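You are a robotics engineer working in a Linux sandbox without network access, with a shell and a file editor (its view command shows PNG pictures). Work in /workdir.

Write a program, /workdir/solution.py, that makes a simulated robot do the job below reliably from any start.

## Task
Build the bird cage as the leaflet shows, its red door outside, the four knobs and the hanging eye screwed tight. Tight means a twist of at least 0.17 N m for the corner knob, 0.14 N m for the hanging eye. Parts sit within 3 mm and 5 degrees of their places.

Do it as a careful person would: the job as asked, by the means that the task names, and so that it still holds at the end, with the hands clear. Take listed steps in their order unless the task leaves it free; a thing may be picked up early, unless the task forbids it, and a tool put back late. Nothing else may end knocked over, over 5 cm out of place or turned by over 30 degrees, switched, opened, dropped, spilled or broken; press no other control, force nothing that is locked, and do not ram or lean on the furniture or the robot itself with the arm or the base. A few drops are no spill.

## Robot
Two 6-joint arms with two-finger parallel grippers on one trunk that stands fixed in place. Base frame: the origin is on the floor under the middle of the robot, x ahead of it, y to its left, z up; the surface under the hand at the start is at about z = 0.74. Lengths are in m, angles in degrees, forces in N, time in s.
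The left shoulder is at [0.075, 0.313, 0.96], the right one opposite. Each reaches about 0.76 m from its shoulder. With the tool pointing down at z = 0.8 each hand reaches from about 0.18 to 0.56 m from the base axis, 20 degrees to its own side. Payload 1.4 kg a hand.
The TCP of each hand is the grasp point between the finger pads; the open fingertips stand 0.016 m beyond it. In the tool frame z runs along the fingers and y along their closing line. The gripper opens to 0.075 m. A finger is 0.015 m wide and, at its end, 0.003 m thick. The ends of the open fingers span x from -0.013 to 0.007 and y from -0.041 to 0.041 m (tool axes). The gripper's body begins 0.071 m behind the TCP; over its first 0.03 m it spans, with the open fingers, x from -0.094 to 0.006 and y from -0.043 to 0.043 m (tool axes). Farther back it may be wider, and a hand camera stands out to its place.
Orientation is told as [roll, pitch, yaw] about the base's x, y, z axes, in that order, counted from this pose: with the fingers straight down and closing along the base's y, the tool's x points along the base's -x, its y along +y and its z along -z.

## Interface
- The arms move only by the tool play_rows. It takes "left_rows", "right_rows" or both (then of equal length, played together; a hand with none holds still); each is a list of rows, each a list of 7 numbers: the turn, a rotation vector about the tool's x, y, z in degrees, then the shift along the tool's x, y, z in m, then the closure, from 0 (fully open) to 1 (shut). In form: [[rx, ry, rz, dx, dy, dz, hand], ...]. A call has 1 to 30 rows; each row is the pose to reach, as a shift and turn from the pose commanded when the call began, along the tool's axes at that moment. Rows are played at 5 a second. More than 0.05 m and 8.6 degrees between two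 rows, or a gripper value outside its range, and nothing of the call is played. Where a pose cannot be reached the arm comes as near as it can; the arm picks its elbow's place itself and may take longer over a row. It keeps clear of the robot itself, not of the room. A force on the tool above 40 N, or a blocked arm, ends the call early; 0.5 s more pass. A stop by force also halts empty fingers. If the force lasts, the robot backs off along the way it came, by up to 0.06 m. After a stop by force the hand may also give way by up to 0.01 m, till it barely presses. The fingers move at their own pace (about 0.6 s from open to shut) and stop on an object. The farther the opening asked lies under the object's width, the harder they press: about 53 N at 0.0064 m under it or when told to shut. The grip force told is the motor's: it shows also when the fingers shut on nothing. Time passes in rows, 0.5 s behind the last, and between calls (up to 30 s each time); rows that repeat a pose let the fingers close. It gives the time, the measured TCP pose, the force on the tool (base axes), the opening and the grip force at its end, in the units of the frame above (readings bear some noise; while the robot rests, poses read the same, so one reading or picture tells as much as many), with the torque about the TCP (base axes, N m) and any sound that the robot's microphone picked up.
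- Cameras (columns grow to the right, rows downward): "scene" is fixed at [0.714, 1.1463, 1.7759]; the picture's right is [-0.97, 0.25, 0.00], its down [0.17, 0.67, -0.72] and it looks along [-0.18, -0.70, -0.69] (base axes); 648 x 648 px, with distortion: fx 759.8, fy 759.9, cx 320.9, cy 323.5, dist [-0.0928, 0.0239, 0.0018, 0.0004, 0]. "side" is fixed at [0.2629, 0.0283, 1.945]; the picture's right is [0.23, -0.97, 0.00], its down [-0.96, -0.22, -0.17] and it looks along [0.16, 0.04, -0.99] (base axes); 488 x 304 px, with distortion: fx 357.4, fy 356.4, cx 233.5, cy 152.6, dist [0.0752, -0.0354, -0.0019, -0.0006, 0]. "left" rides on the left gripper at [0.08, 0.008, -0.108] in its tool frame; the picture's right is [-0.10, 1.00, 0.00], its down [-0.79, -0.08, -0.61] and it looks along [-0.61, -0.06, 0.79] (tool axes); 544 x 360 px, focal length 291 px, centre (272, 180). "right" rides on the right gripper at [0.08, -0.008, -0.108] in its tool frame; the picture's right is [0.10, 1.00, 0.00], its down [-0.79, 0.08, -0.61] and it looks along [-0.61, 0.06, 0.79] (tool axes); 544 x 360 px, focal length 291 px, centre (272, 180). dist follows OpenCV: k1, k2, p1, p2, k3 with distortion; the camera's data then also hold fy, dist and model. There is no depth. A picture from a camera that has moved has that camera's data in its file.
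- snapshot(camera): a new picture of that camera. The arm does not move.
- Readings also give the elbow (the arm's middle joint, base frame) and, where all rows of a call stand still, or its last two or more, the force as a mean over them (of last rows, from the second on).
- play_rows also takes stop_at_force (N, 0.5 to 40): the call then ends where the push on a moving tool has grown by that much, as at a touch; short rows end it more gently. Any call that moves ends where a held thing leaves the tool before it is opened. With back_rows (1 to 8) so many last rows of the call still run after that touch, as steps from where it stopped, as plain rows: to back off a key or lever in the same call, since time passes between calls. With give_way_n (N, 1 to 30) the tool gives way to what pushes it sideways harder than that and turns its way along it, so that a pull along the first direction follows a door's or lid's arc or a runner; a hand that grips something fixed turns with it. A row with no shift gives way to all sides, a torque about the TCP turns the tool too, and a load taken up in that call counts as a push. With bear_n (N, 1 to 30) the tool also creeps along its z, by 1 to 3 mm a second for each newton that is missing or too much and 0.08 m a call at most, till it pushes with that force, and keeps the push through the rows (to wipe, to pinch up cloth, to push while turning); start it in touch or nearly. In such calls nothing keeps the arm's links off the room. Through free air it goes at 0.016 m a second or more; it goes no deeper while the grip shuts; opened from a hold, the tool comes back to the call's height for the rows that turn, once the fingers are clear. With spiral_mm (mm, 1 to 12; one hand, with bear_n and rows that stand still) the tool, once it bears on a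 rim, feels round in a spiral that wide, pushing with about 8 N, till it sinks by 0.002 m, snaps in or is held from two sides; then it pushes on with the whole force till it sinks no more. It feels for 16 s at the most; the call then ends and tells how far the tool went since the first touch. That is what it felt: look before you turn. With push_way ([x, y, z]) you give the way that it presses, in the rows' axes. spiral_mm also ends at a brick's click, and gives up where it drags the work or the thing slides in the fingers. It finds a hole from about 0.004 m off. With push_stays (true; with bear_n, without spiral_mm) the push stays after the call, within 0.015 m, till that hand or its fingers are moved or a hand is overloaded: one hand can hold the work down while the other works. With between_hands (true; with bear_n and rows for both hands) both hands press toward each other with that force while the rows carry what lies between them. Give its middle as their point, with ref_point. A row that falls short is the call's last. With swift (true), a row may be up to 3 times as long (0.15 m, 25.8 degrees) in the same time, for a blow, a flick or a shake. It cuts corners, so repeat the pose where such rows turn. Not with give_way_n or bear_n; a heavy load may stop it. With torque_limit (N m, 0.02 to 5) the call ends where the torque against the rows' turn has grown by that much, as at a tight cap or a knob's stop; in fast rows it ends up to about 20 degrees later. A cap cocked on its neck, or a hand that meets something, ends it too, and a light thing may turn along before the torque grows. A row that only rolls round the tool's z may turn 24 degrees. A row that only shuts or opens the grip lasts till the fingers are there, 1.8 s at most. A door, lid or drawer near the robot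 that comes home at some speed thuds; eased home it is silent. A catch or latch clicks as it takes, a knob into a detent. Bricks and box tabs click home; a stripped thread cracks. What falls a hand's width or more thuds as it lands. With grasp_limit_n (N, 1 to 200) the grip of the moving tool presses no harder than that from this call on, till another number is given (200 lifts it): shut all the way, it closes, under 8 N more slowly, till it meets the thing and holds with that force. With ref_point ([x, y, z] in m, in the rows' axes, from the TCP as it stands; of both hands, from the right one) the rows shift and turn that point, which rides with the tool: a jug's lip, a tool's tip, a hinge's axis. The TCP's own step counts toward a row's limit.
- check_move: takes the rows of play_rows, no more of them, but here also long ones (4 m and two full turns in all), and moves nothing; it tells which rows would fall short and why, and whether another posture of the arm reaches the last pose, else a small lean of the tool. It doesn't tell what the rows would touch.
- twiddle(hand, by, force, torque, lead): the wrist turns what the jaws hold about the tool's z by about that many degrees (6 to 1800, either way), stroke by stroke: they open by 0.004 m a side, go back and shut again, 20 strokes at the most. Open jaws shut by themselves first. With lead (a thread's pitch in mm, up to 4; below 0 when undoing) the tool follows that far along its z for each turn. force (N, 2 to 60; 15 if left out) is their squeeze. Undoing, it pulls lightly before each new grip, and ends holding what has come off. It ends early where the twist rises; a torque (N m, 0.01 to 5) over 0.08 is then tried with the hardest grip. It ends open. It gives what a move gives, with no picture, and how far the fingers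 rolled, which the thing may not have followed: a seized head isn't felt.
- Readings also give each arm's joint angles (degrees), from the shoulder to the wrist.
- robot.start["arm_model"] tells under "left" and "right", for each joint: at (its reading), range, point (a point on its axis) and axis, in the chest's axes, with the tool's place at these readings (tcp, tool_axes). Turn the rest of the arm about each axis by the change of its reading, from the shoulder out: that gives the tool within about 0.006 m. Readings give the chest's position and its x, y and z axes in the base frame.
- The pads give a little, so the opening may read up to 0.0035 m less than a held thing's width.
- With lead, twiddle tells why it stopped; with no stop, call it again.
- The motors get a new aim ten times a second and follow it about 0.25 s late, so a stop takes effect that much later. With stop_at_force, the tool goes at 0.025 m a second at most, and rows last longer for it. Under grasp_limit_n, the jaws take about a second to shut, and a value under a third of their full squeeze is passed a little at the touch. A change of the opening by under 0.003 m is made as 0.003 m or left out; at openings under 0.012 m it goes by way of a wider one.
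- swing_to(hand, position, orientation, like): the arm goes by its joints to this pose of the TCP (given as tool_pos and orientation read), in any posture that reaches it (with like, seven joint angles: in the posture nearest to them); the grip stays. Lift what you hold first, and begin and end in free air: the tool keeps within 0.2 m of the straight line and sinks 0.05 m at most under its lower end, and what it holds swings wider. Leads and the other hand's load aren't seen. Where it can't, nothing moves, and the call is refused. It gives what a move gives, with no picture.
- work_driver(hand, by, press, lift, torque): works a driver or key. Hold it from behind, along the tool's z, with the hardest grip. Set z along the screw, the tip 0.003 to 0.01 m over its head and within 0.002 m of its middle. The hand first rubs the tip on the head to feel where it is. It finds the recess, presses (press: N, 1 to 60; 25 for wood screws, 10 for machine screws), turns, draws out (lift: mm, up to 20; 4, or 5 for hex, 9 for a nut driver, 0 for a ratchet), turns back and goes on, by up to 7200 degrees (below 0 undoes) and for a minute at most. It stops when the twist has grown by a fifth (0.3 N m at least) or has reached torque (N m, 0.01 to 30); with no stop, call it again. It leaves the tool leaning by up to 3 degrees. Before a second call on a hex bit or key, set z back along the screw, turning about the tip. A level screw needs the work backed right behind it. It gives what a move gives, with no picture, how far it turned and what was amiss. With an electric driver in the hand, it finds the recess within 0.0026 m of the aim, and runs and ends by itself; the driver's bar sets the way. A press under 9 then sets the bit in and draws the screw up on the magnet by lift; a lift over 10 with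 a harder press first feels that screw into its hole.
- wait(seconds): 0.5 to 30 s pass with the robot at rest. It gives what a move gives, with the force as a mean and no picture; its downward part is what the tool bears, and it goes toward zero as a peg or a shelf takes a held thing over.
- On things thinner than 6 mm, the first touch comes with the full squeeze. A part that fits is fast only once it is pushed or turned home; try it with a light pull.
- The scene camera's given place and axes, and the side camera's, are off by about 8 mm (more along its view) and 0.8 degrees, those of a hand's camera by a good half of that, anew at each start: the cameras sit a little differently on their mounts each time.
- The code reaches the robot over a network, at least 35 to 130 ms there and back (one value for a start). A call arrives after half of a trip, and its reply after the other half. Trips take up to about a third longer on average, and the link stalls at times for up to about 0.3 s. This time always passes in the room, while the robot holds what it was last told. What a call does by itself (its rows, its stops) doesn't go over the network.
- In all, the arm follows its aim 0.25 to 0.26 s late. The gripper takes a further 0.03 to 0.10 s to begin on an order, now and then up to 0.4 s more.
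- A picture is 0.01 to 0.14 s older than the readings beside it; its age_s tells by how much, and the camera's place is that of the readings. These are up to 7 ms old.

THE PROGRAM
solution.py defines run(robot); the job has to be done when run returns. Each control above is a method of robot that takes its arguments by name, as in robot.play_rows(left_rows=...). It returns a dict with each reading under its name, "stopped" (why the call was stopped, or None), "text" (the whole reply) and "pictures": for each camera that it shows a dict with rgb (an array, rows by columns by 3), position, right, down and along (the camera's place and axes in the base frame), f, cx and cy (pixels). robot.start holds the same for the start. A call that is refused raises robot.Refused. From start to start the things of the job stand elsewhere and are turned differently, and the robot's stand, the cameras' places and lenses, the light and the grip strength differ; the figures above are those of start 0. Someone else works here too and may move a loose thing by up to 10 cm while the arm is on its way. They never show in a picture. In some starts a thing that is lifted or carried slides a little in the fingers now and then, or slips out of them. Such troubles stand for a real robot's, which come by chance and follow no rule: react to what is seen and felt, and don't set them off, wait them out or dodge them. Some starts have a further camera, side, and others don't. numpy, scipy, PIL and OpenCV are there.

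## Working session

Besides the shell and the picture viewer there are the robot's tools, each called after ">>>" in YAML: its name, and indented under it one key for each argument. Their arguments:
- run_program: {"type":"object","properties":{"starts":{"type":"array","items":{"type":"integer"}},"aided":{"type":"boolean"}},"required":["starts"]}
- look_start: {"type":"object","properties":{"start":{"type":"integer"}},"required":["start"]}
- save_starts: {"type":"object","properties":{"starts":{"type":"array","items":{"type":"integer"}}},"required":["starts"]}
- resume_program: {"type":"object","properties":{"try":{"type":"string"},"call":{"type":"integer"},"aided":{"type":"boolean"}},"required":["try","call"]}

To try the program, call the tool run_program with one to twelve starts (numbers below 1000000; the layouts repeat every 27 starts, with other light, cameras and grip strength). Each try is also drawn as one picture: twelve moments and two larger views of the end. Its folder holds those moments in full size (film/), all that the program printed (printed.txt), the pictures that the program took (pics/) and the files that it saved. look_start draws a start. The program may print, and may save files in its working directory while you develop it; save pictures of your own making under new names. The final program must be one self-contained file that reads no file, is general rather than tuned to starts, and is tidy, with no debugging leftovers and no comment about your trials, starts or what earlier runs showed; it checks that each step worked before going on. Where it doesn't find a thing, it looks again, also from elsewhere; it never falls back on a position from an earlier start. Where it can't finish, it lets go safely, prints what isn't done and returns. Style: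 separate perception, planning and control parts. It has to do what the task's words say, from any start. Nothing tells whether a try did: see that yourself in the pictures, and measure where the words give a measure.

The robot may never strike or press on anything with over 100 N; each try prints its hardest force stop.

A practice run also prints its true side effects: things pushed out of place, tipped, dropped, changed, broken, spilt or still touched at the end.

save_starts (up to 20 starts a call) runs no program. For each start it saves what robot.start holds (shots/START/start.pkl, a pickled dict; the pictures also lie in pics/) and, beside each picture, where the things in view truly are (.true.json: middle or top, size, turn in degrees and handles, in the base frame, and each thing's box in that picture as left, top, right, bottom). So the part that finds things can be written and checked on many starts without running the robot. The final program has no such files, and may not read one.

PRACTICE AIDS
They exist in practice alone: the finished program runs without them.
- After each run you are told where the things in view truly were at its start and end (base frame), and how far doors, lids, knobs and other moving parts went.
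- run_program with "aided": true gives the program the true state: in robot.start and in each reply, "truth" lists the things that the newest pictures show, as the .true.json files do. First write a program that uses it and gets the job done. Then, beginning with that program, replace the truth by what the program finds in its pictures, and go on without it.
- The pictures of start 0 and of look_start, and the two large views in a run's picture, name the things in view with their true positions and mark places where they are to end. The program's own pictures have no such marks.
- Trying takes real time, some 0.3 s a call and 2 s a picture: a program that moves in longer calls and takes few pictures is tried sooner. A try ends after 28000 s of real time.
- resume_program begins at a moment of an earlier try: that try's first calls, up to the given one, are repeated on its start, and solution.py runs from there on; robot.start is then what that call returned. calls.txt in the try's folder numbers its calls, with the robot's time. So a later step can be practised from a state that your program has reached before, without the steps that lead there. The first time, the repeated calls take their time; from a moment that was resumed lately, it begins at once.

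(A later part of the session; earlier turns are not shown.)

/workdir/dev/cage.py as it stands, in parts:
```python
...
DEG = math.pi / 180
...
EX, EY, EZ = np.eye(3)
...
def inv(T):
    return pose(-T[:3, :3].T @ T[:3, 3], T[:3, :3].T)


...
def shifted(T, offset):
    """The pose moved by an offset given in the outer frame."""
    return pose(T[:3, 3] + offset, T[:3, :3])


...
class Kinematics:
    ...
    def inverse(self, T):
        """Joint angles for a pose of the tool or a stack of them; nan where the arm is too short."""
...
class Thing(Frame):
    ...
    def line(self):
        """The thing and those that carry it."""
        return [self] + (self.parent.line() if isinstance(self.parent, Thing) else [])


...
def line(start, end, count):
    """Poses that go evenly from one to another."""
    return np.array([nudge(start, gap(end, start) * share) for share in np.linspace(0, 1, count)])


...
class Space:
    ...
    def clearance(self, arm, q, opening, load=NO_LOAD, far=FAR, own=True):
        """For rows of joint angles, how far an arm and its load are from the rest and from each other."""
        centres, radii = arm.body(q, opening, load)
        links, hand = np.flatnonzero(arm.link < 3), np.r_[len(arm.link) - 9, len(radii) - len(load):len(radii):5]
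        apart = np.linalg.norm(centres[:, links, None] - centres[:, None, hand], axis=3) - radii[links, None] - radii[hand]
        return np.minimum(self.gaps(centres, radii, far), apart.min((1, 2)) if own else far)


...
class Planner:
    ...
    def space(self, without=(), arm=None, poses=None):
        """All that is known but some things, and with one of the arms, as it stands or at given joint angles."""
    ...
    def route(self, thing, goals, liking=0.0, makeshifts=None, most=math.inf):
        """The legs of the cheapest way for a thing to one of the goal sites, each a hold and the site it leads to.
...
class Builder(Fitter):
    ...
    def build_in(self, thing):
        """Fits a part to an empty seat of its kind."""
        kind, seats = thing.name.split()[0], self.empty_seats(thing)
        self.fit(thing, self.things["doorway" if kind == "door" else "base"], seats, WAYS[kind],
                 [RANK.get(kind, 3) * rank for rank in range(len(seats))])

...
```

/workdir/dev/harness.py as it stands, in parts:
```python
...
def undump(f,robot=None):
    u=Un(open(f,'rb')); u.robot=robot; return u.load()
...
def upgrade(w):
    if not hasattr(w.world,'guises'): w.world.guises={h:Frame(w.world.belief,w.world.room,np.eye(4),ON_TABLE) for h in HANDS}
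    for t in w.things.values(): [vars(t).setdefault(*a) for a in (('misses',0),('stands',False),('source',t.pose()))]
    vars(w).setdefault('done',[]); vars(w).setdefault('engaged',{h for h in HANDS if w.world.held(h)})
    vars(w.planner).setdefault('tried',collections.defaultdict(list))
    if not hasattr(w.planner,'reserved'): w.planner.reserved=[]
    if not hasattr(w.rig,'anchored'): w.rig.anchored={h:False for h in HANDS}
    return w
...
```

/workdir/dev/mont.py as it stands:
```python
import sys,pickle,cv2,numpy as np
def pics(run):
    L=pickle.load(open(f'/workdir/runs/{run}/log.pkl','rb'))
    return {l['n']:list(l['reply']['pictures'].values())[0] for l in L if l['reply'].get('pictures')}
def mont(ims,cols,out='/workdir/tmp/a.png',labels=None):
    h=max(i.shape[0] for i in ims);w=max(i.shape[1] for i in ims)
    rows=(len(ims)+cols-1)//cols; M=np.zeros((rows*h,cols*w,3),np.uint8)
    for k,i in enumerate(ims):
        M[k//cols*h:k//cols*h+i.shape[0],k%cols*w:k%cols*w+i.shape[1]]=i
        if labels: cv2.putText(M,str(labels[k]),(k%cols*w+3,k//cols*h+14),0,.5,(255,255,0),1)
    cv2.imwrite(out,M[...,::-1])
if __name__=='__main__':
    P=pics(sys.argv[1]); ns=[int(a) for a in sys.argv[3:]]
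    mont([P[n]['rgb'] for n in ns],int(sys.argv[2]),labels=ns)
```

>>> run_program:
  starts: [229,230,232,225,216,217,218,219,222,224,227,228]
  aided: true

```text
start 229: the program ran to its end; ended at 1920 s after 802 calls; force stops 0; side effects: none; picture: runs/045_start229/film.png
truly, at the start (base frame, m): cage base middle [0.576, 0.048, 0.838], turned -92.0 degrees; cage floor insert middle [0.443, -0.193, 0.753], turned -81.0 degrees; short cage panel middle [0.5, 0.33, 0.823], turned -90.0 degrees; short cage panel middle [0.56, 0.33, 0.823], turned -90.0 degrees; doorway cage panel middle [0.615, 0.33, 0.823], turned -90.0 degrees; long cage panel middle [0.68, 0.33, 0.823], turned -90.0 degrees; cage door middle [0.525, 0.194, 0.758], turned -163.0 degrees; corner post middle [0.43, 0.415, 0.828], turned -90.0 degrees; corner post middle [0.43, 0.358, 0.828], turned -90.0 degrees; corner post middle [0.43, 0.301, 0.828], turned -90.0 degrees; corner post middle [0.43, 0.244, 0.828], turned -90.0 degrees; perch middle [0.48, 0.478, 0.787], turned -90.0 degrees; seed cup middle [0.557, -0.438, 0.755], turned 147.0 degrees; perch middle [0.56, 0.478, 0.787], turned -90.0 degrees; seed cup middle [0.676, -0.463, 0.755], turned 117.0 degrees; cage roof middle [0.682, -0.205, 0.771], turned -177.0 degrees
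truly, at the end (base frame, m): cage base middle [0.409, 0.0, 0.838], turned -111.0 degrees; cage floor insert middle [0.408, -0.001, 0.768], turned 69.0 degrees; short cage panel middle [0.446, 0.092, 0.838], turned 159.0 degrees; short cage panel middle [0.448, -0.17, 0.81], turned -147.0 degrees; doorway cage panel middle [0.615, 0.33, 0.823], turned -90.0 degrees; long cage panel middle [0.68, 0.33, 0.823], turned -90.0 degrees; cage door middle [0.483, 0.573, 0.745], turned 103.0 degrees; corner post middle [0.38, 0.118, 0.835], turned -111.0 degrees; corner post middle [0.308, -0.069, 0.835], turned -109.0 degrees; corner post middle [0.511, 0.067, 0.835], turned 160.0 degrees; corner post middle [0.438, -0.119, 0.835], turned -115.0 degrees; perch middle [0.418, -0.035, 0.798], turned 159.0 degrees; seed cup middle [0.459, 0.044, 0.774], turned 171.0 degrees; perch middle [0.398, 0.033, 0.798], turned 159.0 degrees; seed cup middle [0.358, -0.046, 0.774], turned -80.0 degrees; cage roof middle [0.682, -0.205, 0.771], turned -177.0 degrees
Stopped because the short 2 has turned in the fingers. Not in place or not tight: short 2, long, doorway, door, roof, knob 3, knob 2, knob 1, knob 4, eye.

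start 230: the program ran to its end; ended at 3475 s after 1274 calls; force stops 0; side effects: none; picture: runs/045_start230/film.png
truly, at the start (base frame, m): cage base middle [0.481, 0.085, 0.838], turned -93.0 degrees; cage floor insert middle [0.313, -0.249, 0.753], turned 82.0 degrees; short cage panel middle [0.4, 0.33, 0.823], turned -90.0 degrees; short cage panel middle [0.46, 0.33, 0.823], turned -90.0 degrees; doorway cage panel middle [0.515, 0.33, 0.823], turned -90.0 degrees; long cage panel middle [0.58, 0.33, 0.823], turned -90.0 degrees; cage door middle [0.71, 0.305, 0.745], turned -162.0 degrees; corner post middle [0.33, 0.415, 0.828], turned -90.0 degrees; corner post middle [0.33, 0.358, 0.828], turned -90.0 degrees; corner post middle [0.33, 0.301, 0.828], turned -90.0 degrees; corner post middle [0.33, 0.244, 0.828], turned -90.0 degrees; perch middle [0.38, 0.478, 0.787], turned -90.0 degrees; seed cup middle [0.474, -0.427, 0.755], turned 35.0 degrees; perch middle [0.46, 0.478, 0.787], turned -90.0 degrees; seed cup middle [0.277, -0.427, 0.755], turned 137.0 degrees; cage roof middle [0.551, -0.21, 0.771], turned 121.0 degrees
truly, at the end (base frame, m): cage base middle [0.408, 0.038, 0.838], turned -140.0 degrees; cage floor insert middle [0.408, 0.038, 0.768], turned 40.0 degrees; short cage panel middle [0.484, 0.102, 0.838], turned 130.0 degrees; short cage panel middle [0.331, -0.027, 0.838], turned 131.0 degrees; doorway cage panel middle [0.359, 0.095, 0.838], turned -140.0 degrees; long cage panel middle [0.453, -0.017, 0.838], turned -140.0 degrees; cage door middle [0.352, 0.103, 0.808], turned -140.0 degrees; corner post middle [0.44, 0.155, 0.835], turned -140.0 degrees; corner post middle [0.286, 0.027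, 0.835], turned -140.0 degrees; corner post middle [0.529, 0.048, 0.835], turned 131.0 degrees; corner post middle [0.376, -0.081, 0.835], turned -143.0 degrees; perch middle [0.401, 0.003, 0.798], turned 130.0 degrees; seed cup middle [0.342, 0.023, 0.774], turned 129.0 degrees; perch middle [0.415, 0.073, 0.798], turned 130.0 degrees; seed cup middle [0.474, 0.053, 0.774], turned -126.0 degrees; cage roof middle [0.408, 0.037, 0.946], turned -140.0 degrees
The cage is built; its knobs and its eye are tight.

start 232: the program ran to its end; ended at 3981 s after 1475 calls; force stops 0; side effects: none; picture: runs/045_start232/film.png
truly, at the start (base frame, m): cage base middle [0.649, -0.037, 0.838], turned 110.0 degrees; cage floor insert middle [0.433, -0.284, 0.753], turned -87.0 degrees; short cage panel middle [0.5, 0.23, 0.823], turned -90.0 degrees; short cage panel middle [0.56, 0.23, 0.823], turned -90.0 degrees; doorway cage panel middle [0.615, 0.23, 0.823], turned -90.0 degrees; long cage panel middle [0.68, 0.23, 0.823], turned -90.0 degrees; cage door middle [0.444, 0.404, 0.75], turned -11.0 degrees; corner post middle [0.43, 0.315, 0.828], turned -90.0 degrees; corner post middle [0.43, 0.258, 0.828], turned -90.0 degrees; corner post middle [0.43, 0.201, 0.828], turned -90.0 degrees; corner post middle [0.43, 0.144, 0.828], turned -90.0 degrees; perch middle [0.48, 0.378, 0.787], turned -90.0 degrees; seed cup middle [0.455, -0.435, 0.755], turned -22.0 degrees; perch middle [0.56, 0.378, 0.787], turned -90.0 degrees; seed cup middle [0.631, -0.553, 0.755], turned 34.0 degrees; cage roof middle [0.649, -0.331, 0.771], turned -76.0 degrees
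truly, at the end (base frame, m): cage base middle [0.409, -0.034, 0.838], turned 68.0 degrees; cage floor insert middle [0.409, -0.034, 0.768], turned -112.0 degrees; short cage panel middle [0.447, 0.059, 0.838], turned -23.0 degrees; short cage panel middle [0.372, -0.127, 0.838], turned -23.0 degrees; doorway cage panel middle [0.34, -0.006, 0.838], turned -112.0 degrees; long cage panel middle [0.473, -0.061, 0.838], turned -112.0 degrees; cage door middle [0.33, -0.001, 0.808], turned -112.0 degrees; corner post middle [0.382, 0.085, 0.835], turned -112.0 degrees; corner post middle [0.306, -0.1, 0.835], turned -112.0 degrees; corner post middle [0.512, 0.032, 0.835], turned 157.0 degrees; corner post middle [0.436, -0.154, 0.835], turned -112.0 degrees; perch middle [0.418, -0.068, 0.798], turned 158.0 degrees; seed cup middle [0.46, 0.01, 0.774], turned 38.0 degrees; perch middle [0.399, 0.0, 0.798], turned 158.0 degrees; seed cup middle [0.358, -0.077, 0.774], turned 12.0 degrees; cage roof middle [0.41, -0.034, 0.946], turned -112.0 degrees
The cage is built; its knobs and its eye are tight.

start 225: the program ran to its end; ended at 3869 s after 1532 calls; force stops 0; side effects: cg post1 on the floor; picture: runs/045_start225/film.png
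truly, at the start (base frame, m): cage base middle [0.539, 0.018, 0.838], turned -88.0 degrees; cage floor insert middle [0.422, -0.212, 0.753], turned -95.0 degrees; short cage panel middle [0.45, 0.28, 0.823], turned -90.0 degrees; short cage panel middle [0.51, 0.28, 0.823], turned -90.0 degrees; doorway cage panel middle [0.565, 0.28, 0.823], turned -90.0 degrees; long cage panel middle [0.63, 0.28, 0.823], turned -90.0 degrees; cage door middle [0.564, 0.442, 0.753], turned 41.0 degrees; corner post middle [0.38, 0.365, 0.828], turned -90.0 degrees; corner post middle [0.38, 0.308, 0.828], turned -90.0 degrees; corner post middle [0.38, 0.251, 0.828], turned -90.0 degrees; corner post middle [0.38, 0.194, 0.828], turned -90.0 degrees; perch middle [0.43, 0.428, 0.787], turned -90.0 degrees; seed cup middle [0.489, -0.498, 0.755], turned 96.0 degrees; perch middle [0.51, 0.428, 0.787], turned -90.0 degrees; seed cup middle [0.363, -0.34, 0.755], turned -101.0 degrees; cage roof middle [0.638, -0.218, 0.771], turned 1.0 degrees
truly, at the end (base frame, m): cage base middle [0.378, 0.034, 0.838], turned -108.0 degrees; cage floor insert middle [0.377, 0.035, 0.768], turned 72.0 degrees; short cage panel middle [0.409, 0.128, 0.838], turned -18.0 degrees; short cage panel middle [0.346, -0.061, 0.838], turned -18.0 degrees; doorway cage panel middle [0.308, 0.057, 0.838], turned -109.0 degrees; long cage panel middle [0.446, 0.012, 0.838], turned -108.0 degrees; cage door middle [0.297, 0.06, 0.808], turned -109.0 degrees; corner post middle [0.191, 0.269, 0.01], turned -9.0 degrees; corner post middle [0.28, -0.039, 0.835], turned -109.0 degrees; corner post middle [0.476, 0.106, 0.835], turned -108.0 degrees; corner post middle [0.413, -0.083, 0.835], turned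 -20.0 degrees; perch middle [0.39, 0.001, 0.798], turned 162.0 degrees; seed cup middle [0.425, 0.082, 0.774], turned 124.0 degrees; perch middle [0.365, 0.068, 0.798], turned 152.0 degrees; seed cup middle [0.33, -0.013, 0.774], turned 97.0 degrees; cage roof middle [0.378, 0.035, 0.946], turned 71.0 degrees
The cage is built; its knobs and its eye are tight.

start 216: the program ran to its end; ended at 2695 s after 1021 calls; force stops 0; side effects: none; picture: runs/045_start216/film.png
truly, at the start (base frame, m): cage base middle [0.56, 0.186, 0.838], turned 28.0 degrees; cage floor insert middle [0.395, -0.085, 0.753], turned -90.0 degrees; short cage panel middle [0.45, 0.43, 0.823], turned -90.0 degrees; short cage panel middle [0.51, 0.43, 0.823], turned -90.0 degrees; doorway cage panel middle [0.565, 0.43, 0.823], turned -90.0 degrees; long cage panel middle [0.63, 0.43, 0.823], turned -90.0 degrees; cage door middle [0.57, 0.566, 0.753], turned 143.0 degrees; corner post middle [0.38, 0.515, 0.828], turned -90.0 degrees; corner post middle [0.38, 0.458, 0.828], turned -90.0 degrees; corner post middle [0.38, 0.401, 0.828], turned -90.0 degrees; corner post middle [0.38, 0.344, 0.828], turned -90.0 degrees; perch middle [0.43, 0.578, 0.787], turned -90.0 degrees; seed cup middle [0.476, -0.306, 0.755], turned 52.0 degrees; perch middle [0.51, 0.578, 0.787], turned -90.0 degrees; seed cup middle [0.376, -0.309, 0.755], turned 93.0 degrees; cage roof middle [0.565, -0.113, 0.771], turned -87.0 degrees
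truly, at the end (base frame, m): cage base middle [0.389, -0.004, 0.838], turned 70.0 degrees; cage floor insert middle [0.39, -0.004, 0.768], turned 70.0 degrees; short cage panel middle [0.423, 0.089, 0.838], turned 160.0 degrees; short cage panel middle [0.356, -0.1, 0.838], turned 161.0 degrees; doorway cage panel middle [0.319, 0.02, 0.838], turned -110.0 degrees; long cage panel middle [0.456, -0.029, 0.838], turned -109.0 degrees; cage door middle [0.573, 0.118, 0.754], turned 99.0 degrees; corner post middle [0.357, 0.113, 0.835], turned -110.0 degrees; corner post middle [0.289, -0.075, 0.835], turned -111.0 degrees; corner post middle [0.489, 0.066, 0.835], turned 160.0 degrees; corner post middle [0.422, -0.122, 0.835], turned 160.0 degrees; perch middle [0.401, -0.038, 0.798], turned 160.0 degrees; seed cup middle [0.34, -0.05, 0.774], turned 162.0 degrees; perch middle [0.378, 0.03, 0.798], turned 160.0 degrees; seed cup middle [0.439, 0.042, 0.774], turned 118.0 degrees; cage roof middle [0.634, -0.215, 0.771], turned 170.0 degrees
Stopped because the door is not where it was. Not in place or not tight: door, roof, knob 1, knob 3, knob 2, knob 4, eye.

start 217: the program ran to its end; ended at 3406 s after 1290 calls; force stops 0; side effects: none; picture: runs/045_start217/film.png
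truly, at the start (base frame, m): cage base middle [0.571, 0.163, 0.838], turned 8.0 degrees; cage floor insert middle [0.392, -0.127, 0.753], turned -89.0 degrees; short cage panel middle [0.45, 0.38, 0.823], turned -90.0 degrees; short cage panel middle [0.51, 0.38, 0.823], turned -90.0 degrees; doorway cage panel middle [0.565, 0.38, 0.823], turned -90.0 degrees; long cage panel middle [0.63, 0.38, 0.823], turned -90.0 degrees; cage door middle [0.338, 0.601, 0.745], turned -67.0 degrees; corner post middle [0.38, 0.465, 0.828], turned -90.0 degrees; corner post middle [0.38, 0.408, 0.828], turned -90.0 degrees; corner post middle [0.38, 0.351, 0.828], turned -90.0 degrees; corner post middle [0.38, 0.294, 0.828], turned -90.0 degrees; perch middle [0.43, 0.528, 0.787], turned -90.0 degrees; seed cup middle [0.424, -0.267, 0.755], turned 47.0 degrees; perch middle [0.51, 0.528, 0.787], turned -90.0 degrees; seed cup middle [0.572, -0.37, 0.755], turned -11.0 degrees; cage roof middle [0.579, -0.153, 0.771], turned -84.0 degrees
truly, at the end (base frame, m): cage base middle [0.395, 0.012, 0.838], turned 70.0 degrees; cage floor insert middle [0.396, 0.012, 0.768], turned 70.0 degrees; short cage panel middle [0.43, 0.105, 0.838], turned 160.0 degrees; short cage panel middle [0.361, -0.083, 0.838], turned 160.0 degrees; doorway cage panel middle [0.324, 0.037, 0.838], turned -110.0 degrees; long cage panel middle [0.461, -0.013, 0.838], turned -110.0 degrees; cage door middle [0.314, 0.041, 0.808], turned -110.0 degrees; corner post middle [0.364, 0.13, 0.835], turned -110.0 degrees; corner post middle [0.294, -0.058, 0.835], turned -110.0 degrees; corner post middle [0.496, 0.081, 0.835], turned 160.0 degrees; corner post middle [0.426, -0.107, 0.835], turned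 161.0 degrees; perch middle [0.407, -0.022, 0.798], turned 160.0 degrees; seed cup middle [0.346, -0.033, 0.774], turned 158.0 degrees; perch middle [0.385, 0.046, 0.798], turned 160.0 degrees; seed cup middle [0.446, 0.058, 0.774], turned 18.0 degrees; cage roof middle [0.394, 0.012, 0.946], turned -110.0 degrees
The cage is built; its knobs and its eye are tight.

start 218: the program ran to its end; ended at 3293 s after 1160 calls; force stops 0; side effects: none; picture: runs/045_start218/film.png
truly, at the start (base frame, m): cage base middle [0.596, -0.046, 0.838], turned -179.0 degrees; cage floor insert middle [0.388, -0.271, 0.753], turned 90.0 degrees; short cage panel middle [0.45, 0.28, 0.823], turned -90.0 degrees; short cage panel middle [0.51, 0.28, 0.823], turned -90.0 degrees; doorway cage panel middle [0.565, 0.28, 0.823], turned -90.0 degrees; long cage panel middle [0.63, 0.28, 0.823], turned -90.0 degrees; cage door middle [0.401, 0.512, 0.745], turned 113.0 degrees; corner post middle [0.38, 0.365, 0.828], turned -90.0 degrees; corner post middle [0.38, 0.308, 0.828], turned -90.0 degrees; corner post middle [0.38, 0.251, 0.828], turned -90.0 degrees; corner post middle [0.38, 0.194, 0.828], turned -90.0 degrees; perch middle [0.43, 0.428, 0.787], turned -90.0 degrees; seed cup middle [0.45, -0.472, 0.755], turned -49.0 degrees; perch middle [0.51, 0.428, 0.787], turned -90.0 degrees; seed cup middle [0.52, -0.51, 0.755], turned 6.0 degrees; cage roof middle [0.599, -0.291, 0.771], turned -81.0 degrees
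truly, at the end (base frame, m): cage base middle [0.394, 0.004, 0.838], turned -111.0 degrees; cage floor insert middle [0.394, 0.004, 0.768], turned 69.0 degrees; short cage panel middle [0.43, 0.096, 0.838], turned -21.0 degrees; short cage panel middle [0.359, -0.089, 0.838], turned 159.0 degrees; doorway cage panel middle [0.324, 0.031, 0.838], turned -111.0 degrees; long cage panel middle [0.46, -0.023, 0.838], turned -111.0 degrees; cage door middle [0.313, 0.034, 0.808], turned -111.0 degrees; corner post middle [0.365, 0.122, 0.835], turned -112.0 degrees; corner post middle [0.293, -0.064, 0.835], turned -109.0 degrees; corner post middle [0.495, 0.072, 0.835], turned -113.0 degrees; corner post middle [0.423, -0.115, 0.835], turned -21.0 degrees; perch middle [0.404, -0.03, 0.798], turned 159.0 degrees; seed cup middle [0.444, 0.049, 0.774], turned 13.0 degrees; perch middle [0.383, 0.038, 0.798], turned -21.0 degrees; seed cup middle [0.343, -0.04, 0.774], turned 120.0 degrees; cage roof middle [0.393, 0.004, 0.946], turned -111.0 degrees
The cage is built; its knobs and its eye are tight.

start 219: the program ran to its end; ended at 3480 s after 1369 calls; force stops 0; side effects: none; picture: runs/045_start219/film.png
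truly, at the start (base frame, m): cage base middle [0.552, 0.08, 0.838], turned 70.0 degrees; cage floor insert middle [0.393, -0.258, 0.753], turned 90.0 degrees; short cage panel middle [0.45, 0.33, 0.823], turned -90.0 degrees; short cage panel middle [0.51, 0.33, 0.823], turned -90.0 degrees; doorway cage panel middle [0.565, 0.33, 0.823], turned -90.0 degrees; long cage panel middle [0.63, 0.33, 0.823], turned -90.0 degrees; cage door middle [0.444, 0.598, 0.745], turned -46.0 degrees; corner post middle [0.38, 0.415, 0.828], turned -90.0 degrees; corner post middle [0.38, 0.358, 0.828], turned -90.0 degrees; corner post middle [0.38, 0.301, 0.828], turned -90.0 degrees; corner post middle [0.38, 0.244, 0.828], turned -90.0 degrees; perch middle [0.43, 0.478, 0.787], turned -90.0 degrees; seed cup middle [0.444, -0.38, 0.755], turned -92.0 degrees; perch middle [0.51, 0.478, 0.787], turned -90.0 degrees; seed cup middle [0.508, -0.464, 0.755], turned -155.0 degrees; cage roof middle [0.568, -0.203, 0.771], turned -96.0 degrees
truly, at the end (base frame, m): cage base middle [0.404, 0.001, 0.838], turned 73.0 degrees; cage floor insert middle [0.404, 0.001, 0.768], turned 73.0 degrees; short cage panel middle [0.433, 0.096, 0.838], turned 163.0 degrees; short cage panel middle [0.375, -0.095, 0.838], turned -17.0 degrees; doorway cage panel middle [0.331, 0.022, 0.838], turned -107.0 degrees; long cage panel middle [0.471, -0.021, 0.838], turned -107.0 degrees; cage door middle [0.321, 0.025, 0.808], turned -107.0 degrees; corner post middle [0.365, 0.116, 0.835], turned -106.0 degrees; corner post middle [0.307, -0.075, 0.835], turned -106.0 degrees; corner post middle [0.5, 0.076, 0.835], turned 163.0 degrees; corner post middle [0.442, -0.116, 0.835], turned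 -108.0 degrees; perch middle [0.417, -0.033, 0.798], turned 162.0 degrees; seed cup middle [0.452, 0.049, 0.774], turned -61.0 degrees; perch middle [0.392, 0.034, 0.798], turned 163.0 degrees; seed cup middle [0.357, -0.047, 0.774], turned 5.0 degrees; cage roof middle [0.403, 0.001, 0.946], turned -107.0 degrees
The cage is built; its knobs and its eye are tight.

start 222: the program ran to its end; ended at 2063 s after 856 calls; force stops 0; side effects: none; picture: runs/045_start222/film.png
truly, at the start (base frame, m): cage base middle [0.609, -0.054, 0.838], turned 84.0 degrees; cage floor insert middle [0.409, -0.299, 0.753], turned -103.0 degrees; short cage panel middle [0.45, 0.23, 0.823], turned -90.0 degrees; short cage panel middle [0.51, 0.23, 0.823], turned -90.0 degrees; doorway cage panel middle [0.565, 0.23, 0.823], turned -90.0 degrees; long cage panel middle [0.63, 0.23, 0.823], turned -90.0 degrees; cage door middle [0.469, 0.458, 0.745], turned -175.0 degrees; corner post middle [0.38, 0.315, 0.828], turned -90.0 degrees; corner post middle [0.38, 0.258, 0.828], turned -90.0 degrees; corner post middle [0.38, 0.201, 0.828], turned -90.0 degrees; corner post middle [0.38, 0.144, 0.828], turned -90.0 degrees; perch middle [0.43, 0.378, 0.787], turned -90.0 degrees; seed cup middle [0.325, -0.459, 0.755], turned -92.0 degrees; perch middle [0.51, 0.378, 0.787], turned -90.0 degrees; seed cup middle [0.456, -0.581, 0.755], turned 12.0 degrees; cage roof middle [0.617, -0.36, 0.771], turned -105.0 degrees
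truly, at the end (base frame, m): cage base middle [0.4, -0.035, 0.838], turned 70.0 degrees; cage floor insert middle [0.399, -0.035, 0.768], turned -110.0 degrees; short cage panel middle [0.433, 0.058, 0.838], turned -20.0 degrees; short cage panel middle [0.365, -0.129, 0.838], turned -20.0 degrees; doorway cage panel middle [0.329, -0.01, 0.838], turned -110.0 degrees; long cage panel middle [0.465, -0.06, 0.838], turned -110.0 degrees; cage door middle [0.319, -0.006, 0.808], turned -110.0 degrees; corner post middle [0.368, 0.082, 0.835], turned -110.0 degrees; corner post middle [0.299, -0.106, 0.835], turned -106.0 degrees; corner post middle [0.499, 0.035, 0.835], turned -110.0 degrees; corner post middle [0.432, -0.154, 0.835], turned -19.0 degrees; perch middle [0.411, -0.07, 0.798], turned 160.0 degrees; seed cup middle [0.349, -0.081, 0.774], turned 62.0 degrees; perch middle [0.388, -0.002, 0.798], turned -20.0 degrees; seed cup middle [0.449, 0.011, 0.774], turned 125.0 degrees; cage roof middle [0.639, -0.229, 0.788], turned -105.0 degrees
Stopped because the roof is not where it was. Not in place or not tight: roof, knob 3, knob 1, knob 4, knob 2, eye.

start 224: the program ran to its end; ended at 3410 s after 1289 calls; force stops 0; side effects: none; picture: runs/045_start224/film.png
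truly, at the start (base frame, m): cage base middle [0.501, 0.132, 0.838], turned -147.0 degrees; cage floor insert middle [0.33, -0.139, 0.753], turned -86.0 degrees; short cage panel middle [0.4, 0.38, 0.823], turned -90.0 degrees; short cage panel middle [0.46, 0.38, 0.823], turned -90.0 degrees; doorway cage panel middle [0.515, 0.38, 0.823], turned -90.0 degrees; long cage panel middle [0.58, 0.38, 0.823], turned -90.0 degrees; cage door middle [0.31, 0.6, 0.745], turned 180.0 degrees; corner post middle [0.33, 0.465, 0.828], turned -90.0 degrees; corner post middle [0.33, 0.408, 0.828], turned -90.0 degrees; corner post middle [0.33, 0.351, 0.828], turned -90.0 degrees; corner post middle [0.33, 0.294, 0.828], turned -90.0 degrees; perch middle [0.38, 0.528, 0.787], turned -90.0 degrees; seed cup middle [0.484, -0.362, 0.755], turned -1.0 degrees; perch middle [0.46, 0.528, 0.787], turned -90.0 degrees; seed cup middle [0.297, -0.313, 0.755], turned 91.0 degrees; cage roof middle [0.539, -0.169, 0.771], turned 177.0 degrees
truly, at the end (base frame, m): cage base middle [0.405, 0.004, 0.838], turned -111.0 degrees; cage floor insert middle [0.406, 0.004, 0.768], turned 69.0 degrees; short cage panel middle [0.441, 0.096, 0.838], turned 159.0 degrees; short cage panel middle [0.37, -0.089, 0.838], turned 159.0 degrees; doorway cage panel middle [0.335, 0.031, 0.838], turned -111.0 degrees; long cage panel middle [0.471, -0.022, 0.838], turned -111.0 degrees; cage door middle [0.325, 0.035, 0.808], turned -111.0 degrees; corner post middle [0.376, 0.122, 0.835], turned -111.0 degrees; corner post middle [0.304, -0.065, 0.835], turned -107.0 degrees; corner post middle [0.506, 0.072, 0.835], turned 159.0 degrees; corner post middle [0.435, -0.115, 0.835], turned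 -111.0 degrees; perch middle [0.416, -0.031, 0.798], turned 159.0 degrees; seed cup middle [0.457, 0.049, 0.774], turned 30.0 degrees; perch middle [0.395, 0.038, 0.798], turned 159.0 degrees; seed cup middle [0.355, -0.041, 0.774], turned -72.0 degrees; cage roof middle [0.405, 0.005, 0.946], turned -111.0 degrees
The cage is built; its knobs and its eye are tight.

start 227: the program ran to its end; ended at 1621 s after 673 calls; force stops 0; side effects: none; picture: runs/045_start227/film.png
truly, at the start (base frame, m): cage base middle [0.56, 0.094, 0.838], turned -92.0 degrees; cage floor insert middle [0.428, -0.178, 0.753], turned -95.0 degrees; short cage panel middle [0.5, 0.38, 0.823], turned -90.0 degrees; short cage panel middle [0.56, 0.38, 0.823], turned -90.0 degrees; doorway cage panel middle [0.615, 0.38, 0.823], turned -90.0 degrees; long cage panel middle [0.68, 0.38, 0.823], turned -90.0 degrees; cage door middle [0.427, 0.61, 0.745], turned -150.0 degrees; corner post middle [0.43, 0.465, 0.828], turned -90.0 degrees; corner post middle [0.43, 0.408, 0.828], turned -90.0 degrees; corner post middle [0.43, 0.351, 0.828], turned -90.0 degrees; corner post middle [0.43, 0.294, 0.828], turned -90.0 degrees; perch middle [0.48, 0.528, 0.787], turned -90.0 degrees; seed cup middle [0.367, -0.366, 0.755], turned -41.0 degrees; perch middle [0.56, 0.528, 0.787], turned -90.0 degrees; seed cup middle [0.57, -0.387, 0.755], turned 84.0 degrees; cage roof middle [0.614, -0.178, 0.771], turned -90.0 degrees
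truly, at the end (base frame, m): cage base middle [0.407, 0.003, 0.838], turned -108.0 degrees; cage floor insert middle [0.406, 0.002, 0.768], turned -108.0 degrees; short cage panel middle [0.438, 0.097, 0.838], turned 162.0 degrees; short cage panel middle [0.376, -0.093, 0.838], turned -18.0 degrees; doorway cage panel middle [0.594, 0.246, 0.778], turned 142.0 degrees; long cage panel middle [0.474, -0.02, 0.839], turned -108.0 degrees; cage door middle [0.427, 0.61, 0.745], turned -150.0 degrees; corner post middle [0.372, 0.119, 0.835], turned -108.0 degrees; corner post middle [0.309, -0.071, 0.835], turned -111.0 degrees; corner post middle [0.505, 0.076, 0.835], turned 161.0 degrees; corner post middle [0.443, -0.115, 0.835], turned 162.0 degrees; perch middle [0.418, -0.031, 0.798], turned 162.0 degrees; seed cup middle [0.358, -0.045, 0.774], turned 122.0 degrees; perch middle [0.394, 0.035, 0.798], turned 162.0 degrees; seed cup middle [0.454, 0.05, 0.774], turned 123.0 degrees; cage roof middle [0.614, -0.178, 0.771], turned -90.0 degrees
Stopped because there is no way to bring the doorway to its place. Not in place or not tight: doorway, door, roof, knob 3, knob 2, knob 1, knob 4, eye.

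start 228: the program ran to its end; ended at 3700 s after 1322 calls; force stops 0; side effects: none; picture: runs/045_start228/film.png
truly, at the start (base frame, m): cage base middle [0.512, 0.052, 0.838], turned 167.0 degrees; cage floor insert middle [0.317, -0.303, 0.753], turned -80.0 degrees; short cage panel middle [0.4, 0.33, 0.823], turned -90.0 degrees; short cage panel middle [0.46, 0.33, 0.823], turned -90.0 degrees; doorway cage panel middle [0.515, 0.33, 0.823], turned -90.0 degrees; long cage panel middle [0.58, 0.33, 0.823], turned -90.0 degrees; cage door middle [0.378, 0.211, 0.75], turned 161.0 degrees; corner post middle [0.33, 0.415, 0.828], turned -90.0 degrees; corner post middle [0.33, 0.358, 0.828], turned -90.0 degrees; corner post middle [0.33, 0.301, 0.828], turned -90.0 degrees; corner post middle [0.33, 0.244, 0.828], turned -90.0 degrees; perch middle [0.38, 0.478, 0.787], turned -90.0 degrees; seed cup middle [0.497, -0.413, 0.755], turned 175.0 degrees; perch middle [0.46, 0.478, 0.787], turned -90.0 degrees; seed cup middle [0.443, -0.418, 0.755], turned -24.0 degrees; cage roof middle [0.542, -0.224, 0.771], turned -76.0 degrees
truly, at the end (base frame, m): cage base middle [0.396, 0.028, 0.838], turned -111.0 degrees; cage floor insert middle [0.395, 0.029, 0.768], turned -111.0 degrees; short cage panel middle [0.431, 0.121, 0.838], turned 159.0 degrees; short cage panel middle [0.36, -0.065, 0.838], turned 159.0 degrees; doorway cage panel middle [0.325, 0.054, 0.838], turned -111.0 degrees; long cage panel middle [0.462, 0.004, 0.838], turned -111.0 degrees; cage door middle [0.315, 0.059, 0.808], turned -111.0 degrees; corner post middle [0.366, 0.147, 0.835], turned 156.0 degrees; corner post middle [0.294, -0.04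, 0.835], turned -109.0 degrees; corner post middle [0.497, 0.097, 0.835], turned 159.0 degrees; corner post middle [0.426, -0.09, 0.835], turned -111.0 degrees; perch middle [0.406, -0.004, 0.798], turned -21.0 degrees; seed cup middle [0.446, 0.075, 0.774], turned -150.0 degrees; perch middle [0.384, 0.063, 0.798], turned 159.0 degrees; seed cup middle [0.345, -0.015, 0.774], turned 91.0 degrees; cage roof middle [0.397, 0.029, 0.946], turned 69.0 degrees
The cage is built; its knobs and its eye are tight.
```

```bash
cd /workdir/runs; f() { grep -v "^    see" $1/log.txt | grep "route\|found\|score\|MOVED\|NOTE\|TROUBLE\|STOPPED\|CHECKPOINT\|SLID\| at \|hold\|retry" | cut -c1-135; }; echo 229; f 045_start229 | awk '/CHECKPOINT short 1/{f=1} f' | head -48; echo 227;  f 045_start227 | awk '/CHECKPOINT long/{f=1} f' | head -24
```

```text
229
[623] CHECKPOINT short 1 1445s 1439r 238c 345M 235m
[623] route short 2 10.5 l[0,0,104]p88>air r[51,0,144]p60>seat
[630] at [-3.2 -0.2 -0.9 | 0.1 -0.3 0.2] -1.2
[632] hold [-0.1 0.1 0.3 | 0.1 -0.3 0.1]
[636] hold [-0.1 -0.0 -0.4 | -0.0 0.2 -0.0]
[643] at [-3.7 0.2 -1.4 | -0.1 -0.7 -0.2] -0.9
[648] hold [-0.6 -0.8 0.1 | 0.2 -0.2 -0.3]
[648] TROUBLE the short 2 has turned in the fingers 
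[650] route short 2 1.4 r[51,0,144]p61>seat
[652] hold [0.1 -0.0 -0.1 | 0.0 0.0 -0.0]
[652] TROUBLE the short 2 has turned in the fingers 
[654] route short 2 1.4 r[51,0,144]p61>seat
[656] hold [-0.3 -0.0 0.2 | 0.0 -0.1 -0.0]
[656] TROUBLE the short 2 has turned in the fingers 
[658] route short 2 1.4 r[51,0,144]p61>seat
[660] hold [0.2 -0.1 -0.1 | 0.0 0.1 -0.0]
[660] TROUBLE the short 2 has turned in the fingers 
[662] route short 2 1.4 r[51,0,144]p61>seat
[664] hold [-0.0 -0.1 -0.0 | 0.0 -0.0 -0.0]
[664] TROUBLE the short 2 has turned in the fingers 
[666] route short 2 1.4 r[51,0,144]p61>seat
[668] hold [0.1 -0.1 -0.1 | 0.0 0.0 -0.0]
[668] TROUBLE the short 2 has turned in the fingers 
[670] route short 2 1.4 r[51,0,144]p61>seat
[672] hold [-0.2 -0.0 0.2 | 0.0 -0.1 -0.0]
[672] TROUBLE the short 2 has turned in the fingers 
[674] route short 2 1.4 r[51,0,144]p61>seat
[676] hold [0.1 -0.0 -0.1 | 0.0 0.0 -0.0]
[676] TROUBLE the short 2 has turned in the fingers 
[678] route short 2 1.4 r[51,0,144]p61>seat
[680] hold [0.1 -0.0 -0.1 | 0.0 0.0 -0.0]
[680] TROUBLE the short 2 has turned in the fingers 
[682] route short 2 1.4 r[51,0,144]p61>seat
[684] hold [0.0 -0.1 -0.0 | 0.0 -0.0 -0.0]
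[684] TROUBLE the short 2 has turned in the fingers 
[686] route short 2 0.1 r[51,0,144]p61>table
[689] hold [0.2 0.2 -0.1 | -0.0 0.1 0.1]
[692] MOVED short [ 448. -170.  810.] -147.0 24 from estimate 31
[693]    retry 1 short 2 0.06 0.1
[693]    retry 1 short 2 0.06 0
[693] TROUBLE the short 2 is not where it was 
[801] TROUBLE the short 2 is not to be seen 
227
[625] CHECKPOINT long 1515s 1603r 260c 400M 243m
[625] route doorway 8.4 l[0,0,104]p98>air r[0,0,144]p30>seat
[628]    retry 1 doorway 0.28 0.29
[630]    retry 1 doorway 0.26 0.27
[632] at [-0.2 -0.5 -0.8 | -0.0 -0.0 -0.0] -1.1
[634] hold [-0.2 0.2 -0.1 | -0.4 0.0 -0.0]
[635] STOPPED stopped in row 11 (left hand): the held thing left the tool; the commanded pose is now the measured one
[635] TROUBLE the left arm was stopped: stopped in row 11 (left hand): the held thing left the tool; the commanded pose is now the meas
[639] MOVED doorway [594. 246. 778.] 142.0 86 from estimate 9000
[656]    score doorway 6.0 [599. 248. 747.] 90
[656] found doorway [599.48 248.44 747.15] [606.18 239.74 931.71] 90
[656] route doorway inf NONE
[656] TROUBLE there is no way to bring the doorway to its place 
[657] TROUBLE there is no way to set the doorway aside 
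[658] route doorway inf NONE
[658] TROUBLE there is no way to bring the doorway to its place 
[659] TROUBLE there is no way to set the doorway aside 
[660] route doorway inf NONE
[660] TROUBLE there is no way to bring the doorway to its place 
[661] TROUBLE there is no way to set the doorway aside 
[662] route doorway inf NONE
[662] TROUBLE there is no way to bring the doorway to its place 
[663] TROUBLE there is no way to set the doorway aside 
[664] route doorway inf NONE
```

```bash
cd /workdir/runs; f() { grep -v "^    see" $1/log.txt | grep "route\|found\|score\|MOVED\|NOTE\|TROUBLE\|STOPPED\|CHECKPOINT\|SLID\| at \|hold\|retry\|left \[\|judge\|down\|bottom" | cut -c1-150; }; echo 225; f 045_start225 | awk '/CHECKPOINT perch 2/{f=1} f' | head -42; echo 222;  f 045_start222 | awk '/CHECKPOINT door /{f=1} f' | head -30
```

```text
225
[372] CHECKPOINT perch 2 914s 1131r 186c 317M 199m
[372] route post 1 1.9 r[0,0,125]p60>seat
[381] at [-3.6 1.9 -2.6 | 0.0 -0.2 0.4] -0.8
[383] hold [-0.6 -0.9 0.4 | 0.3 -0.3 -0.4]
[386] hold [0.6 0.0 -1.3 | 0.0 0.6 0.0]
[386] CHECKPOINT over 949s 1151r 187c 317M 199m
[395] down [-0.6 -0.1 175.6 | 0.0 0.2 0.3]
[399] bottom [-1.1 1.4 0.9 | 0.2 -0.1 -0.0] [0.7, -0.5, 3.7]
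[400]    retry 1 post 1 0.15 0.27
[400]    retry 1 post 1 0.15 0.37
[405]   judge [array([0.89, 0.38])]
[405]   left [0.2 0.1 0.4 | -0.1 -0.2 2.4] ERR [0.3 0.1 0.4] tilt e0.3 t0 yaw e2.4 t1 true [99.6 70.2 95. ]
[405] CHECKPOINT post 1 992s 1186r 190c 317M 199m
[405] route post 2 2.0 r[0,0,125]p60>seat
[415] at [-1.4 -0.8 -0.3 | -0.2 -0.1 0.1] -1.4
[417] hold [-0.1 -0.8 -0.7 | -1.5 0.2 -1.4]
[419] hold [-0.2 0.2 0.2 | -0.3 -0.1 -0.1]
[419] CHECKPOINT over 1023s 1200r 190c 317M 199m
[427] down [-0.5 0.6 176.0 | -0.2 0.3 -0.2]
[431] bottom [-1.9 2.5 2.8 | 0.2 0.5 -0.1] [1.3, 1.8, 1.1]
[432]    retry 1 post 2 0.24 0.21
[432]    retry 1 post 2 0.24 0.3
[437]   judge [array([0.98, 0.48]), array([0.75, 0.42])]
[437]   left [0.0 0.2 0.5 | -0.3 -0.3 -3.4] ERR [-0.1  0.4  0.4] tilt e0.4 t0 yaw e-3.4 t-2 true [-100.3   70.2   95. ]
[437] CHECKPOINT post 2 1055s 1226r 194c 317M 199m
[437] route post 3 0.7 l[0,0,125]p45>seat
[445] at [-2.1 1.9 -0.2 | -0.0 -0.4 -0.3] -0.8
[447] hold [0.7 -0.3 -1.1 | 0.2 0.6 -0.1]
[450] hold [-0.9 -0.2 0.7 | 0.1 -0.5 -0.1]
[450] CHECKPOINT over 1082s 1241r 194c 317M 199m
[458] down [0.2 -0.0 174.9 | 0.2 0.1 -0.0]
[462] bottom [0.3 0.8 0.4 | 0.6 0.1 0.3] [0.0, 1.2, 2.2]
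[463]    retry 1 post 3 0.21 0.21
[463]    retry 1 post 3 0.21 0.19
[468]   judge [array([1.07, 0.55])]
[468]   left [-0.3 -0.3 0.2 | -0.1 -0.1 -0.5] ERR [-0.7 -0.   0.2] tilt e0.1 t0 yaw e-0.5 t0 true [100.3 -70.2  95. ]
[468] CHECKPOINT post 3 1116s 1270r 198c 317M 199m
[468] route post 4 0.5 l[0,0,105]p45>seat
[475] at [-1.8 -0.4 0.6 | 0.0 -0.1 -0.0] -0.8
[477] hold [0.7 0.5 0.8 | -0.1 0.1 0.2]
[479] hold [-0.5 -0.1 0.8 | -0.0 -0.5 -0.0]
[479] CHECKPOINT over 1137s 1281r 199c 317M 199m
222
[672] CHECKPOINT door 1542s 1438r 180c 349M 266m
[672] route roof 3.0 r[0,0,60]p60>seat
[680] at [-2.2 -0.4 0.3 | -0.0 -0.4 -0.2] -1.3
[682] hold [-0.6 -0.5 0.3 | -0.2 -0.6 -0.3]
[684] STOPPED stopped in row 11 (right hand): the held thing left the tool; the commanded pose is now the measured one
[684] TROUBLE the right arm was stopped: stopped in row 11 (right hand): the held thing left the tool; the commanded pose is now the measured one 
[686] MOVED roof [ 635. -236.  788.] -108.0 12 from estimate 9000
[698]    retry 7 leaflet 1.37 1.38
[699] MOVED roof [ 639. -234.  788.] -108.0 11 from estimate 9000
[700] MOVED roof [ 645. -233.  787.] -107.0 11 from estimate 9000
[706]    score roof 17.1 [ 650. -229.  772.] 0
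[706] found roof [ 649.96 -228.74  771.5 ] [ 611.49 -194.72  914.59] 0
[706] route roof 4.3 r[0,0,60]p45>seat
[708]    retry 1 roof 0.26 0.23
[708]    score roof 3.3 [ 660. -155.  772.] 0
[708]    retry 1 roof 0.26 0.18
[710]    retry 1 roof 0.26 0.29
[710]    score roof 3.3 [ 654. -166.  772.] 0
[710]    retry 1 roof 0.26 0.16
[711] TROUBLE the right hand does not get to the roof 
[714] route roof 3.0 r[24,0,47]p60>seat
[719]    retry 15 long 3.34 2.67
[719]    retry 1 roof 0.24 0.37
[720] MOVED roof [ 642. -229.  788.] -106.0 11 from estimate 18
[723]    retry 11 long 2.35 1.93
[723]    retry 1 roof 0.18 0.29
[723]    retry 1 roof 0.18 0
[723] TROUBLE the roof is not where it was 
[724] MOVED roof [ 639. -229.  788.] -105.0 12 from estimate 9000
[743]    score roof 21.0 [ 628. -223.  772.] 0
```

```bash
cd /workdir/runs; f() { grep -v "^    see" $1/log.txt | grep "route\|found\|score\|MOVED\|NOTE\|TROUBLE\|STOPPED\|CHECKPOINT\|SLID\| at \|hold\|retry\|left \[\|judge\|down\|bottom" | cut -c1-150; }; echo 225; f 045_start225 | awk '/^\[479\] CHECKPOINT/{f=1} f' | head -22;  f 045_start225 | grep "MOVED post\|thud" | head -5; echo 216;  f 045_start216 | awk '/CHECKPOINT doorway/{n++} n>1' | head -50
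```

```text
225
[479] CHECKPOINT over 1137s 1281r 199c 317M 199m
[485]    retry 1 post 4 0.25 0.29
[485]    retry 1 post 4 0.25 0.3
[487] down [-0.2 1.1 177.5 | 0.5 0.1 0.0]
[490] MOVED base [419.  -3. 854.] -109.0 13 from estimate 31
[490] MOVED tray [403.   2. 786.] 71.0 13 from estimate 21
[490] MOVED perch [422. -34. 810.] 161.0 15 from estimate 21
[490] MOVED cup [452.  49. 784.] 123.0 13 from estimate 14
[490] MOVED perch [399.  33. 820.] 161.0 15 from estimate 28
[490] MOVED cup [357. -45. 799.] 99.0 13 from estimate 28
[490] STOPPED stopped in row 30 (left hand): the arm was blocked; the commanded pose is now the measured one
[490] TROUBLE the left arm was stopped: stopped in row 30 (left hand): the arm was blocked; the commanded pose is now the measured one 
[493] route post 4 2.9 l[0,0,105]p46>seat
[494] MOVED base [379.  -2. 838.] -101.0 0 from estimate 11
[494] MOVED cup [421.  51. 774.] 132.0 0 from estimate 13
[495] hold [1.3 -0.2 -0.7 | -0.2 0.5 -0.2]
[495] CHECKPOINT over 1175s 1319r 202c 317M 199m
[498]    retry 1 post 4 0.02 0.17
[498]    retry 1 post 4 0.02 0.17
[498] SLID base [0. 1. 0.] -13.5 0.21
[498] TROUBLE the post 4 or its seat has moved 
[502] route post 4 2.9 l[0,0,105]p47>seat
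[545] MOVED post [227. 270.  30.] 178.0 99 from estimate 839
[545] MOVED post [251.  -8. 866.] -119.0 9 from estimate 83
[545] MOVED post [470.  97. 835.] -120.0 9 from estimate 32
[545] MOVED post [374. -76. 866.] -29.0 9 from estimate 68
[545] NOTE heard thud, thud
216
[601] CHECKPOINT doorway 1342s 1263r 155c 358M 244m
[601] route door inf NONE
[601] TROUBLE there is no way to bring the door to its place 
[605] route door 5.2 l[23,0,53]p66>air
[608]    retry 1 door 0.32 0.32
[608]    score door 4.2 [568. 571. 752.] 69
[608]    retry 1 door 0.32 0.32
[612] at [-2.1 -1.7 0.5 | 0.4 -0.1 0.4] 0.2
[614] hold [-0.2 -0.0 -1.0 | -0.0 1.3 -0.1]
[614] TROUBLE the door does not sit in the fingers as planned 
[616] route door 12.5 l[23,0,53]p62>table l[0,0,33]p87>air r[0,-14,59]p30>seat
[618] hold [0.1 0.1 -0.7 | 0.0 0.8 0.1]
[620] MOVED door [575. 131. 754.] 80.0 90 from estimate 14
[622]    retry 1 door 0.09 0.09
[622]    score door 4.8 [618.  83. 744.] 69
[622]    retry 1 door 0.09 0.48
[623] TROUBLE the left arm cannot reach 
[625] route door 12.5 l[0,0,56]p31>table l[0,0,56]p82>air r[0,-14,59]p30>seat
[628]    retry 1 door 0.03 0.22
[628]    score door 3.0 [550.  74. 752.] 90
[628]    retry 1 door 0.22 0.56
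[628] TROUBLE the door is not as it was thought to be 
[631] route door inf NONE
[631] TROUBLE there is no way to bring the door to its place 
[632] route door 4.1 l[-18,0,7]p71>air
[635] MOVED door [576. 125. 754.] 87.0 90 from estimate 55
[636]    retry 1 door 0.04 0.05
[636]    retry 1 door 0.04 0
[636] TROUBLE the door is not where it was 
[637] MOVED door [573. 118. 754.] 99.0 90 from estimate 9000
[656]    score door 6.9 [581. 115. 744.] 69
[656] found door [581.23 114.5  744.49] [551.24  76.43 751.24] 69
[656] route door 7.4 l[0,0,33]p84>air r[0,-14,59]p15>seat
[660]    retry 1 door 0.09 0.08
[660]    retry 1 door 0.09 0
[660] TROUBLE the door is not where it was 
[715]    score door 3.1 [581. 115. 744.] 69
[715] found door [581.23 114.5  744.49] [581.23 114.5  744.49] 69
[715] route door 9.1 l[0,0,56]p86>air r[0,-14,59]p0>seat
[717]    retry 1 door 0.08 0.07
[717]    retry 1 door 0.08 0
[717] TROUBLE the door is not where it was 
[778]    score door 6.3 [579. 119. 744.] 69
[778] found door [579.05 118.66 744.49] [581.23 114.5  744.49] 69
[778] route door 11.5 l[0,0,33]p83>air r[0,-14,59]p0>seat
[781]    retry 1 door 0.09 0.08
[781]    retry 1 door 0.09 0
[781] TROUBLE the door is not where it was 
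[882]    score door 3.1 [577. 117. 752.] 90
[882] found door [576.81 116.94 752.05] [579.05 118.66 744.49] 90
```

```bash
cd /workdir/dev; cat > t.py <<'E'
from env import *
cage.log=lambda *a:print('   ',*a) if a[0] in('route','shove') else 0; cage.mm=mm; cage.show=show; cage.tru=lambda *a:''
w=upgrade(undump('/workdir/runs/045_start229/ck/T652.pkl')); k=w.things['short 2']; tool=k.parent
class Ok(Exception): pass
def bring(thing,goals,liking=0,**t):
    hold,site=w.planner.route(thing,goals,liking,**t)[0]
    q=tool.arm.inverse(line(shifted(site.pose, site.lift * EZ), site.pose, 9) @ inv(thing.local)); print(q/DEG, site.lift)
    sp=w.planner.space([thing]); print(sp.clearance(tool.arm,q,tool.opening)*1000, sp.clearance(tool.arm,q,tool.opening,own=False)*1000, hold.grasp.opening,hold.grasp.width,tool.opening)
    raise Ok
w.bring=bring
try: w.build_in(k)
except Ok: pass
E
python t.py;  awk '/^\[479\] CHECKPOINT/,/^\[490\] TROUBLE/' ../runs/045_start225/log.txt | sed 's/ \(rack\|table\|leaflet\|long\|short[12]\|perch[12]\|doorway\|knob.\|cup.\):[0-9.]*//g' | grep -v MOVED | cut -c1-150; grep -A14 "^#487 \|^#490 " ../runs/045_start225/trace.txt | grep "left_contact\|left_tool_pos\|^#\|stopped"
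```

```text
    route short 2 1.4 r[51,0,144]p61>seat
[[ 60.1    6.73  79.3   78.76 148.98  72.46]
 [ 60.14   5.26  86.72  72.89 148.99  72.54]
 [ 60.19   4.4   93.32  67.22 149.    72.62]
 [ 60.23   4.08  99.27  61.66 149.01  72.7 ]
 [ 60.27   4.28 104.64  56.15 149.02  72.78]
 [ 60.32   5.   109.5   50.64 149.03  72.86]
 [ 60.36   6.25 113.87  45.09 149.04  72.95]
 [ 60.4    8.03 117.77  39.49 149.05  73.03]
 [ 60.45  10.35 121.18  33.82 149.06  73.11]] 0.197
[50.   50.   50.   50.   50.   46.18 25.01  5.53 -4.21] [50.   50.   50.   50.   50.   46.18 25.01  5.53 -4.21] 0.03 0.006 0.0049
[479] CHECKPOINT over 1137s 1281r 199c 317M 199m
[479] views 65 [0.55 0.56 0.57 0.57 0.58]
    see 481 right tray:0.53 base:0.57 post2:0.32 door:0.26 post4:0.30
[481]     right 0.3 ERR [-0.9  2.2 -1.2] tilt e0.9 t0 yaw e0.8 t0 true [-97.6 -72.8 304. ]
[481] top [1.3 -1.9 207.8 | -0.9 0.1 0.8] [-0.17 -0.19 -0.22 -0.2  -0.12 -0.23]
[482] hover [-0.8 -1.3 193.6 | -0.1 0.1 0.1]
[482] views 57 [0.49 0.52 0.53 0.53 0.54]
[482] ANCHOR right [ 0.3   0.29  0.47  4.3  -0.49 -0.03]
    see 485 right post3:0.28 base:0.58 door:0.33 tray:0.51 post4:0.25 post2:0.35
    see 485 right post4:0.29
[485]    retry 1 post 4 0.25 0.29
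    see 485 right post4:0.30
[485]    retry 1 post 4 0.25 0.3
[485]     right 0.25 ERR [-1.1  1.9 -1.7] tilt e0.5 t0 yaw e-0.0 t-1 true [-99.5 -73.4 290. ]
    see 486 left roof:0.52 post1:0.55 post4:0.75 eye:0.52 base:0.48 post2:0.81
[486]     left 0.75 ERR [-0.8  2.  -1.4] tilt e0.5 t0 yaw e-0.1 t-1 true [-99.5 -73.4 290. ]
[486]   doubt 0.45
[486]   seen [-0.8 -2.0 193.6 | -0.4 0.3 -0.1]
[487] down [-0.2 1.1 177.5 | 0.5 0.1 0.0]
    see 488 right post3:0.31 base:0.61 door:0.32 tray:0.55 post2:0.30 post4:0.28
[488]     right 0.28 ERR [-1.5  2.2 -1.8] tilt e0.3 t1 yaw e-0.6 t0 true [-98.  -71.8 274. ]
    see 489 left post4:0.77 roof:0.52 post1:0.57 eye:0.54 base:0.55 post2:0.66
[489]     left 0.77 ERR [-1.6  2.2 -1.3] tilt e0.2 t1 yaw e-0.5 t0 true [-98.  -71.8 274. ]
[489]   seen [0.4 0.7 177.7 | 0.2 -0.0 -0.5]
[490] STOPPED stopped in row 30 (left hand): the arm was blocked; the commanded pose is now the measured one
[490] TROUBLE the left arm was stopped: stopped in row 30 (left hand): the arm was blocked; the commanded pose is now the measured one 
#487 play_rows {'left_rows': 16}
left_tool_pos: [0.3602, 0.1222, 1.0444]
left_contact_force: [1.7, -1.0, 3.4]
#490 play_rows {'left_rows': 30}
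left_tool_pos: [0.4403, 0.1016, 1.0394]
left_contact_force: [-4.2, 3.2, 1.8]
```

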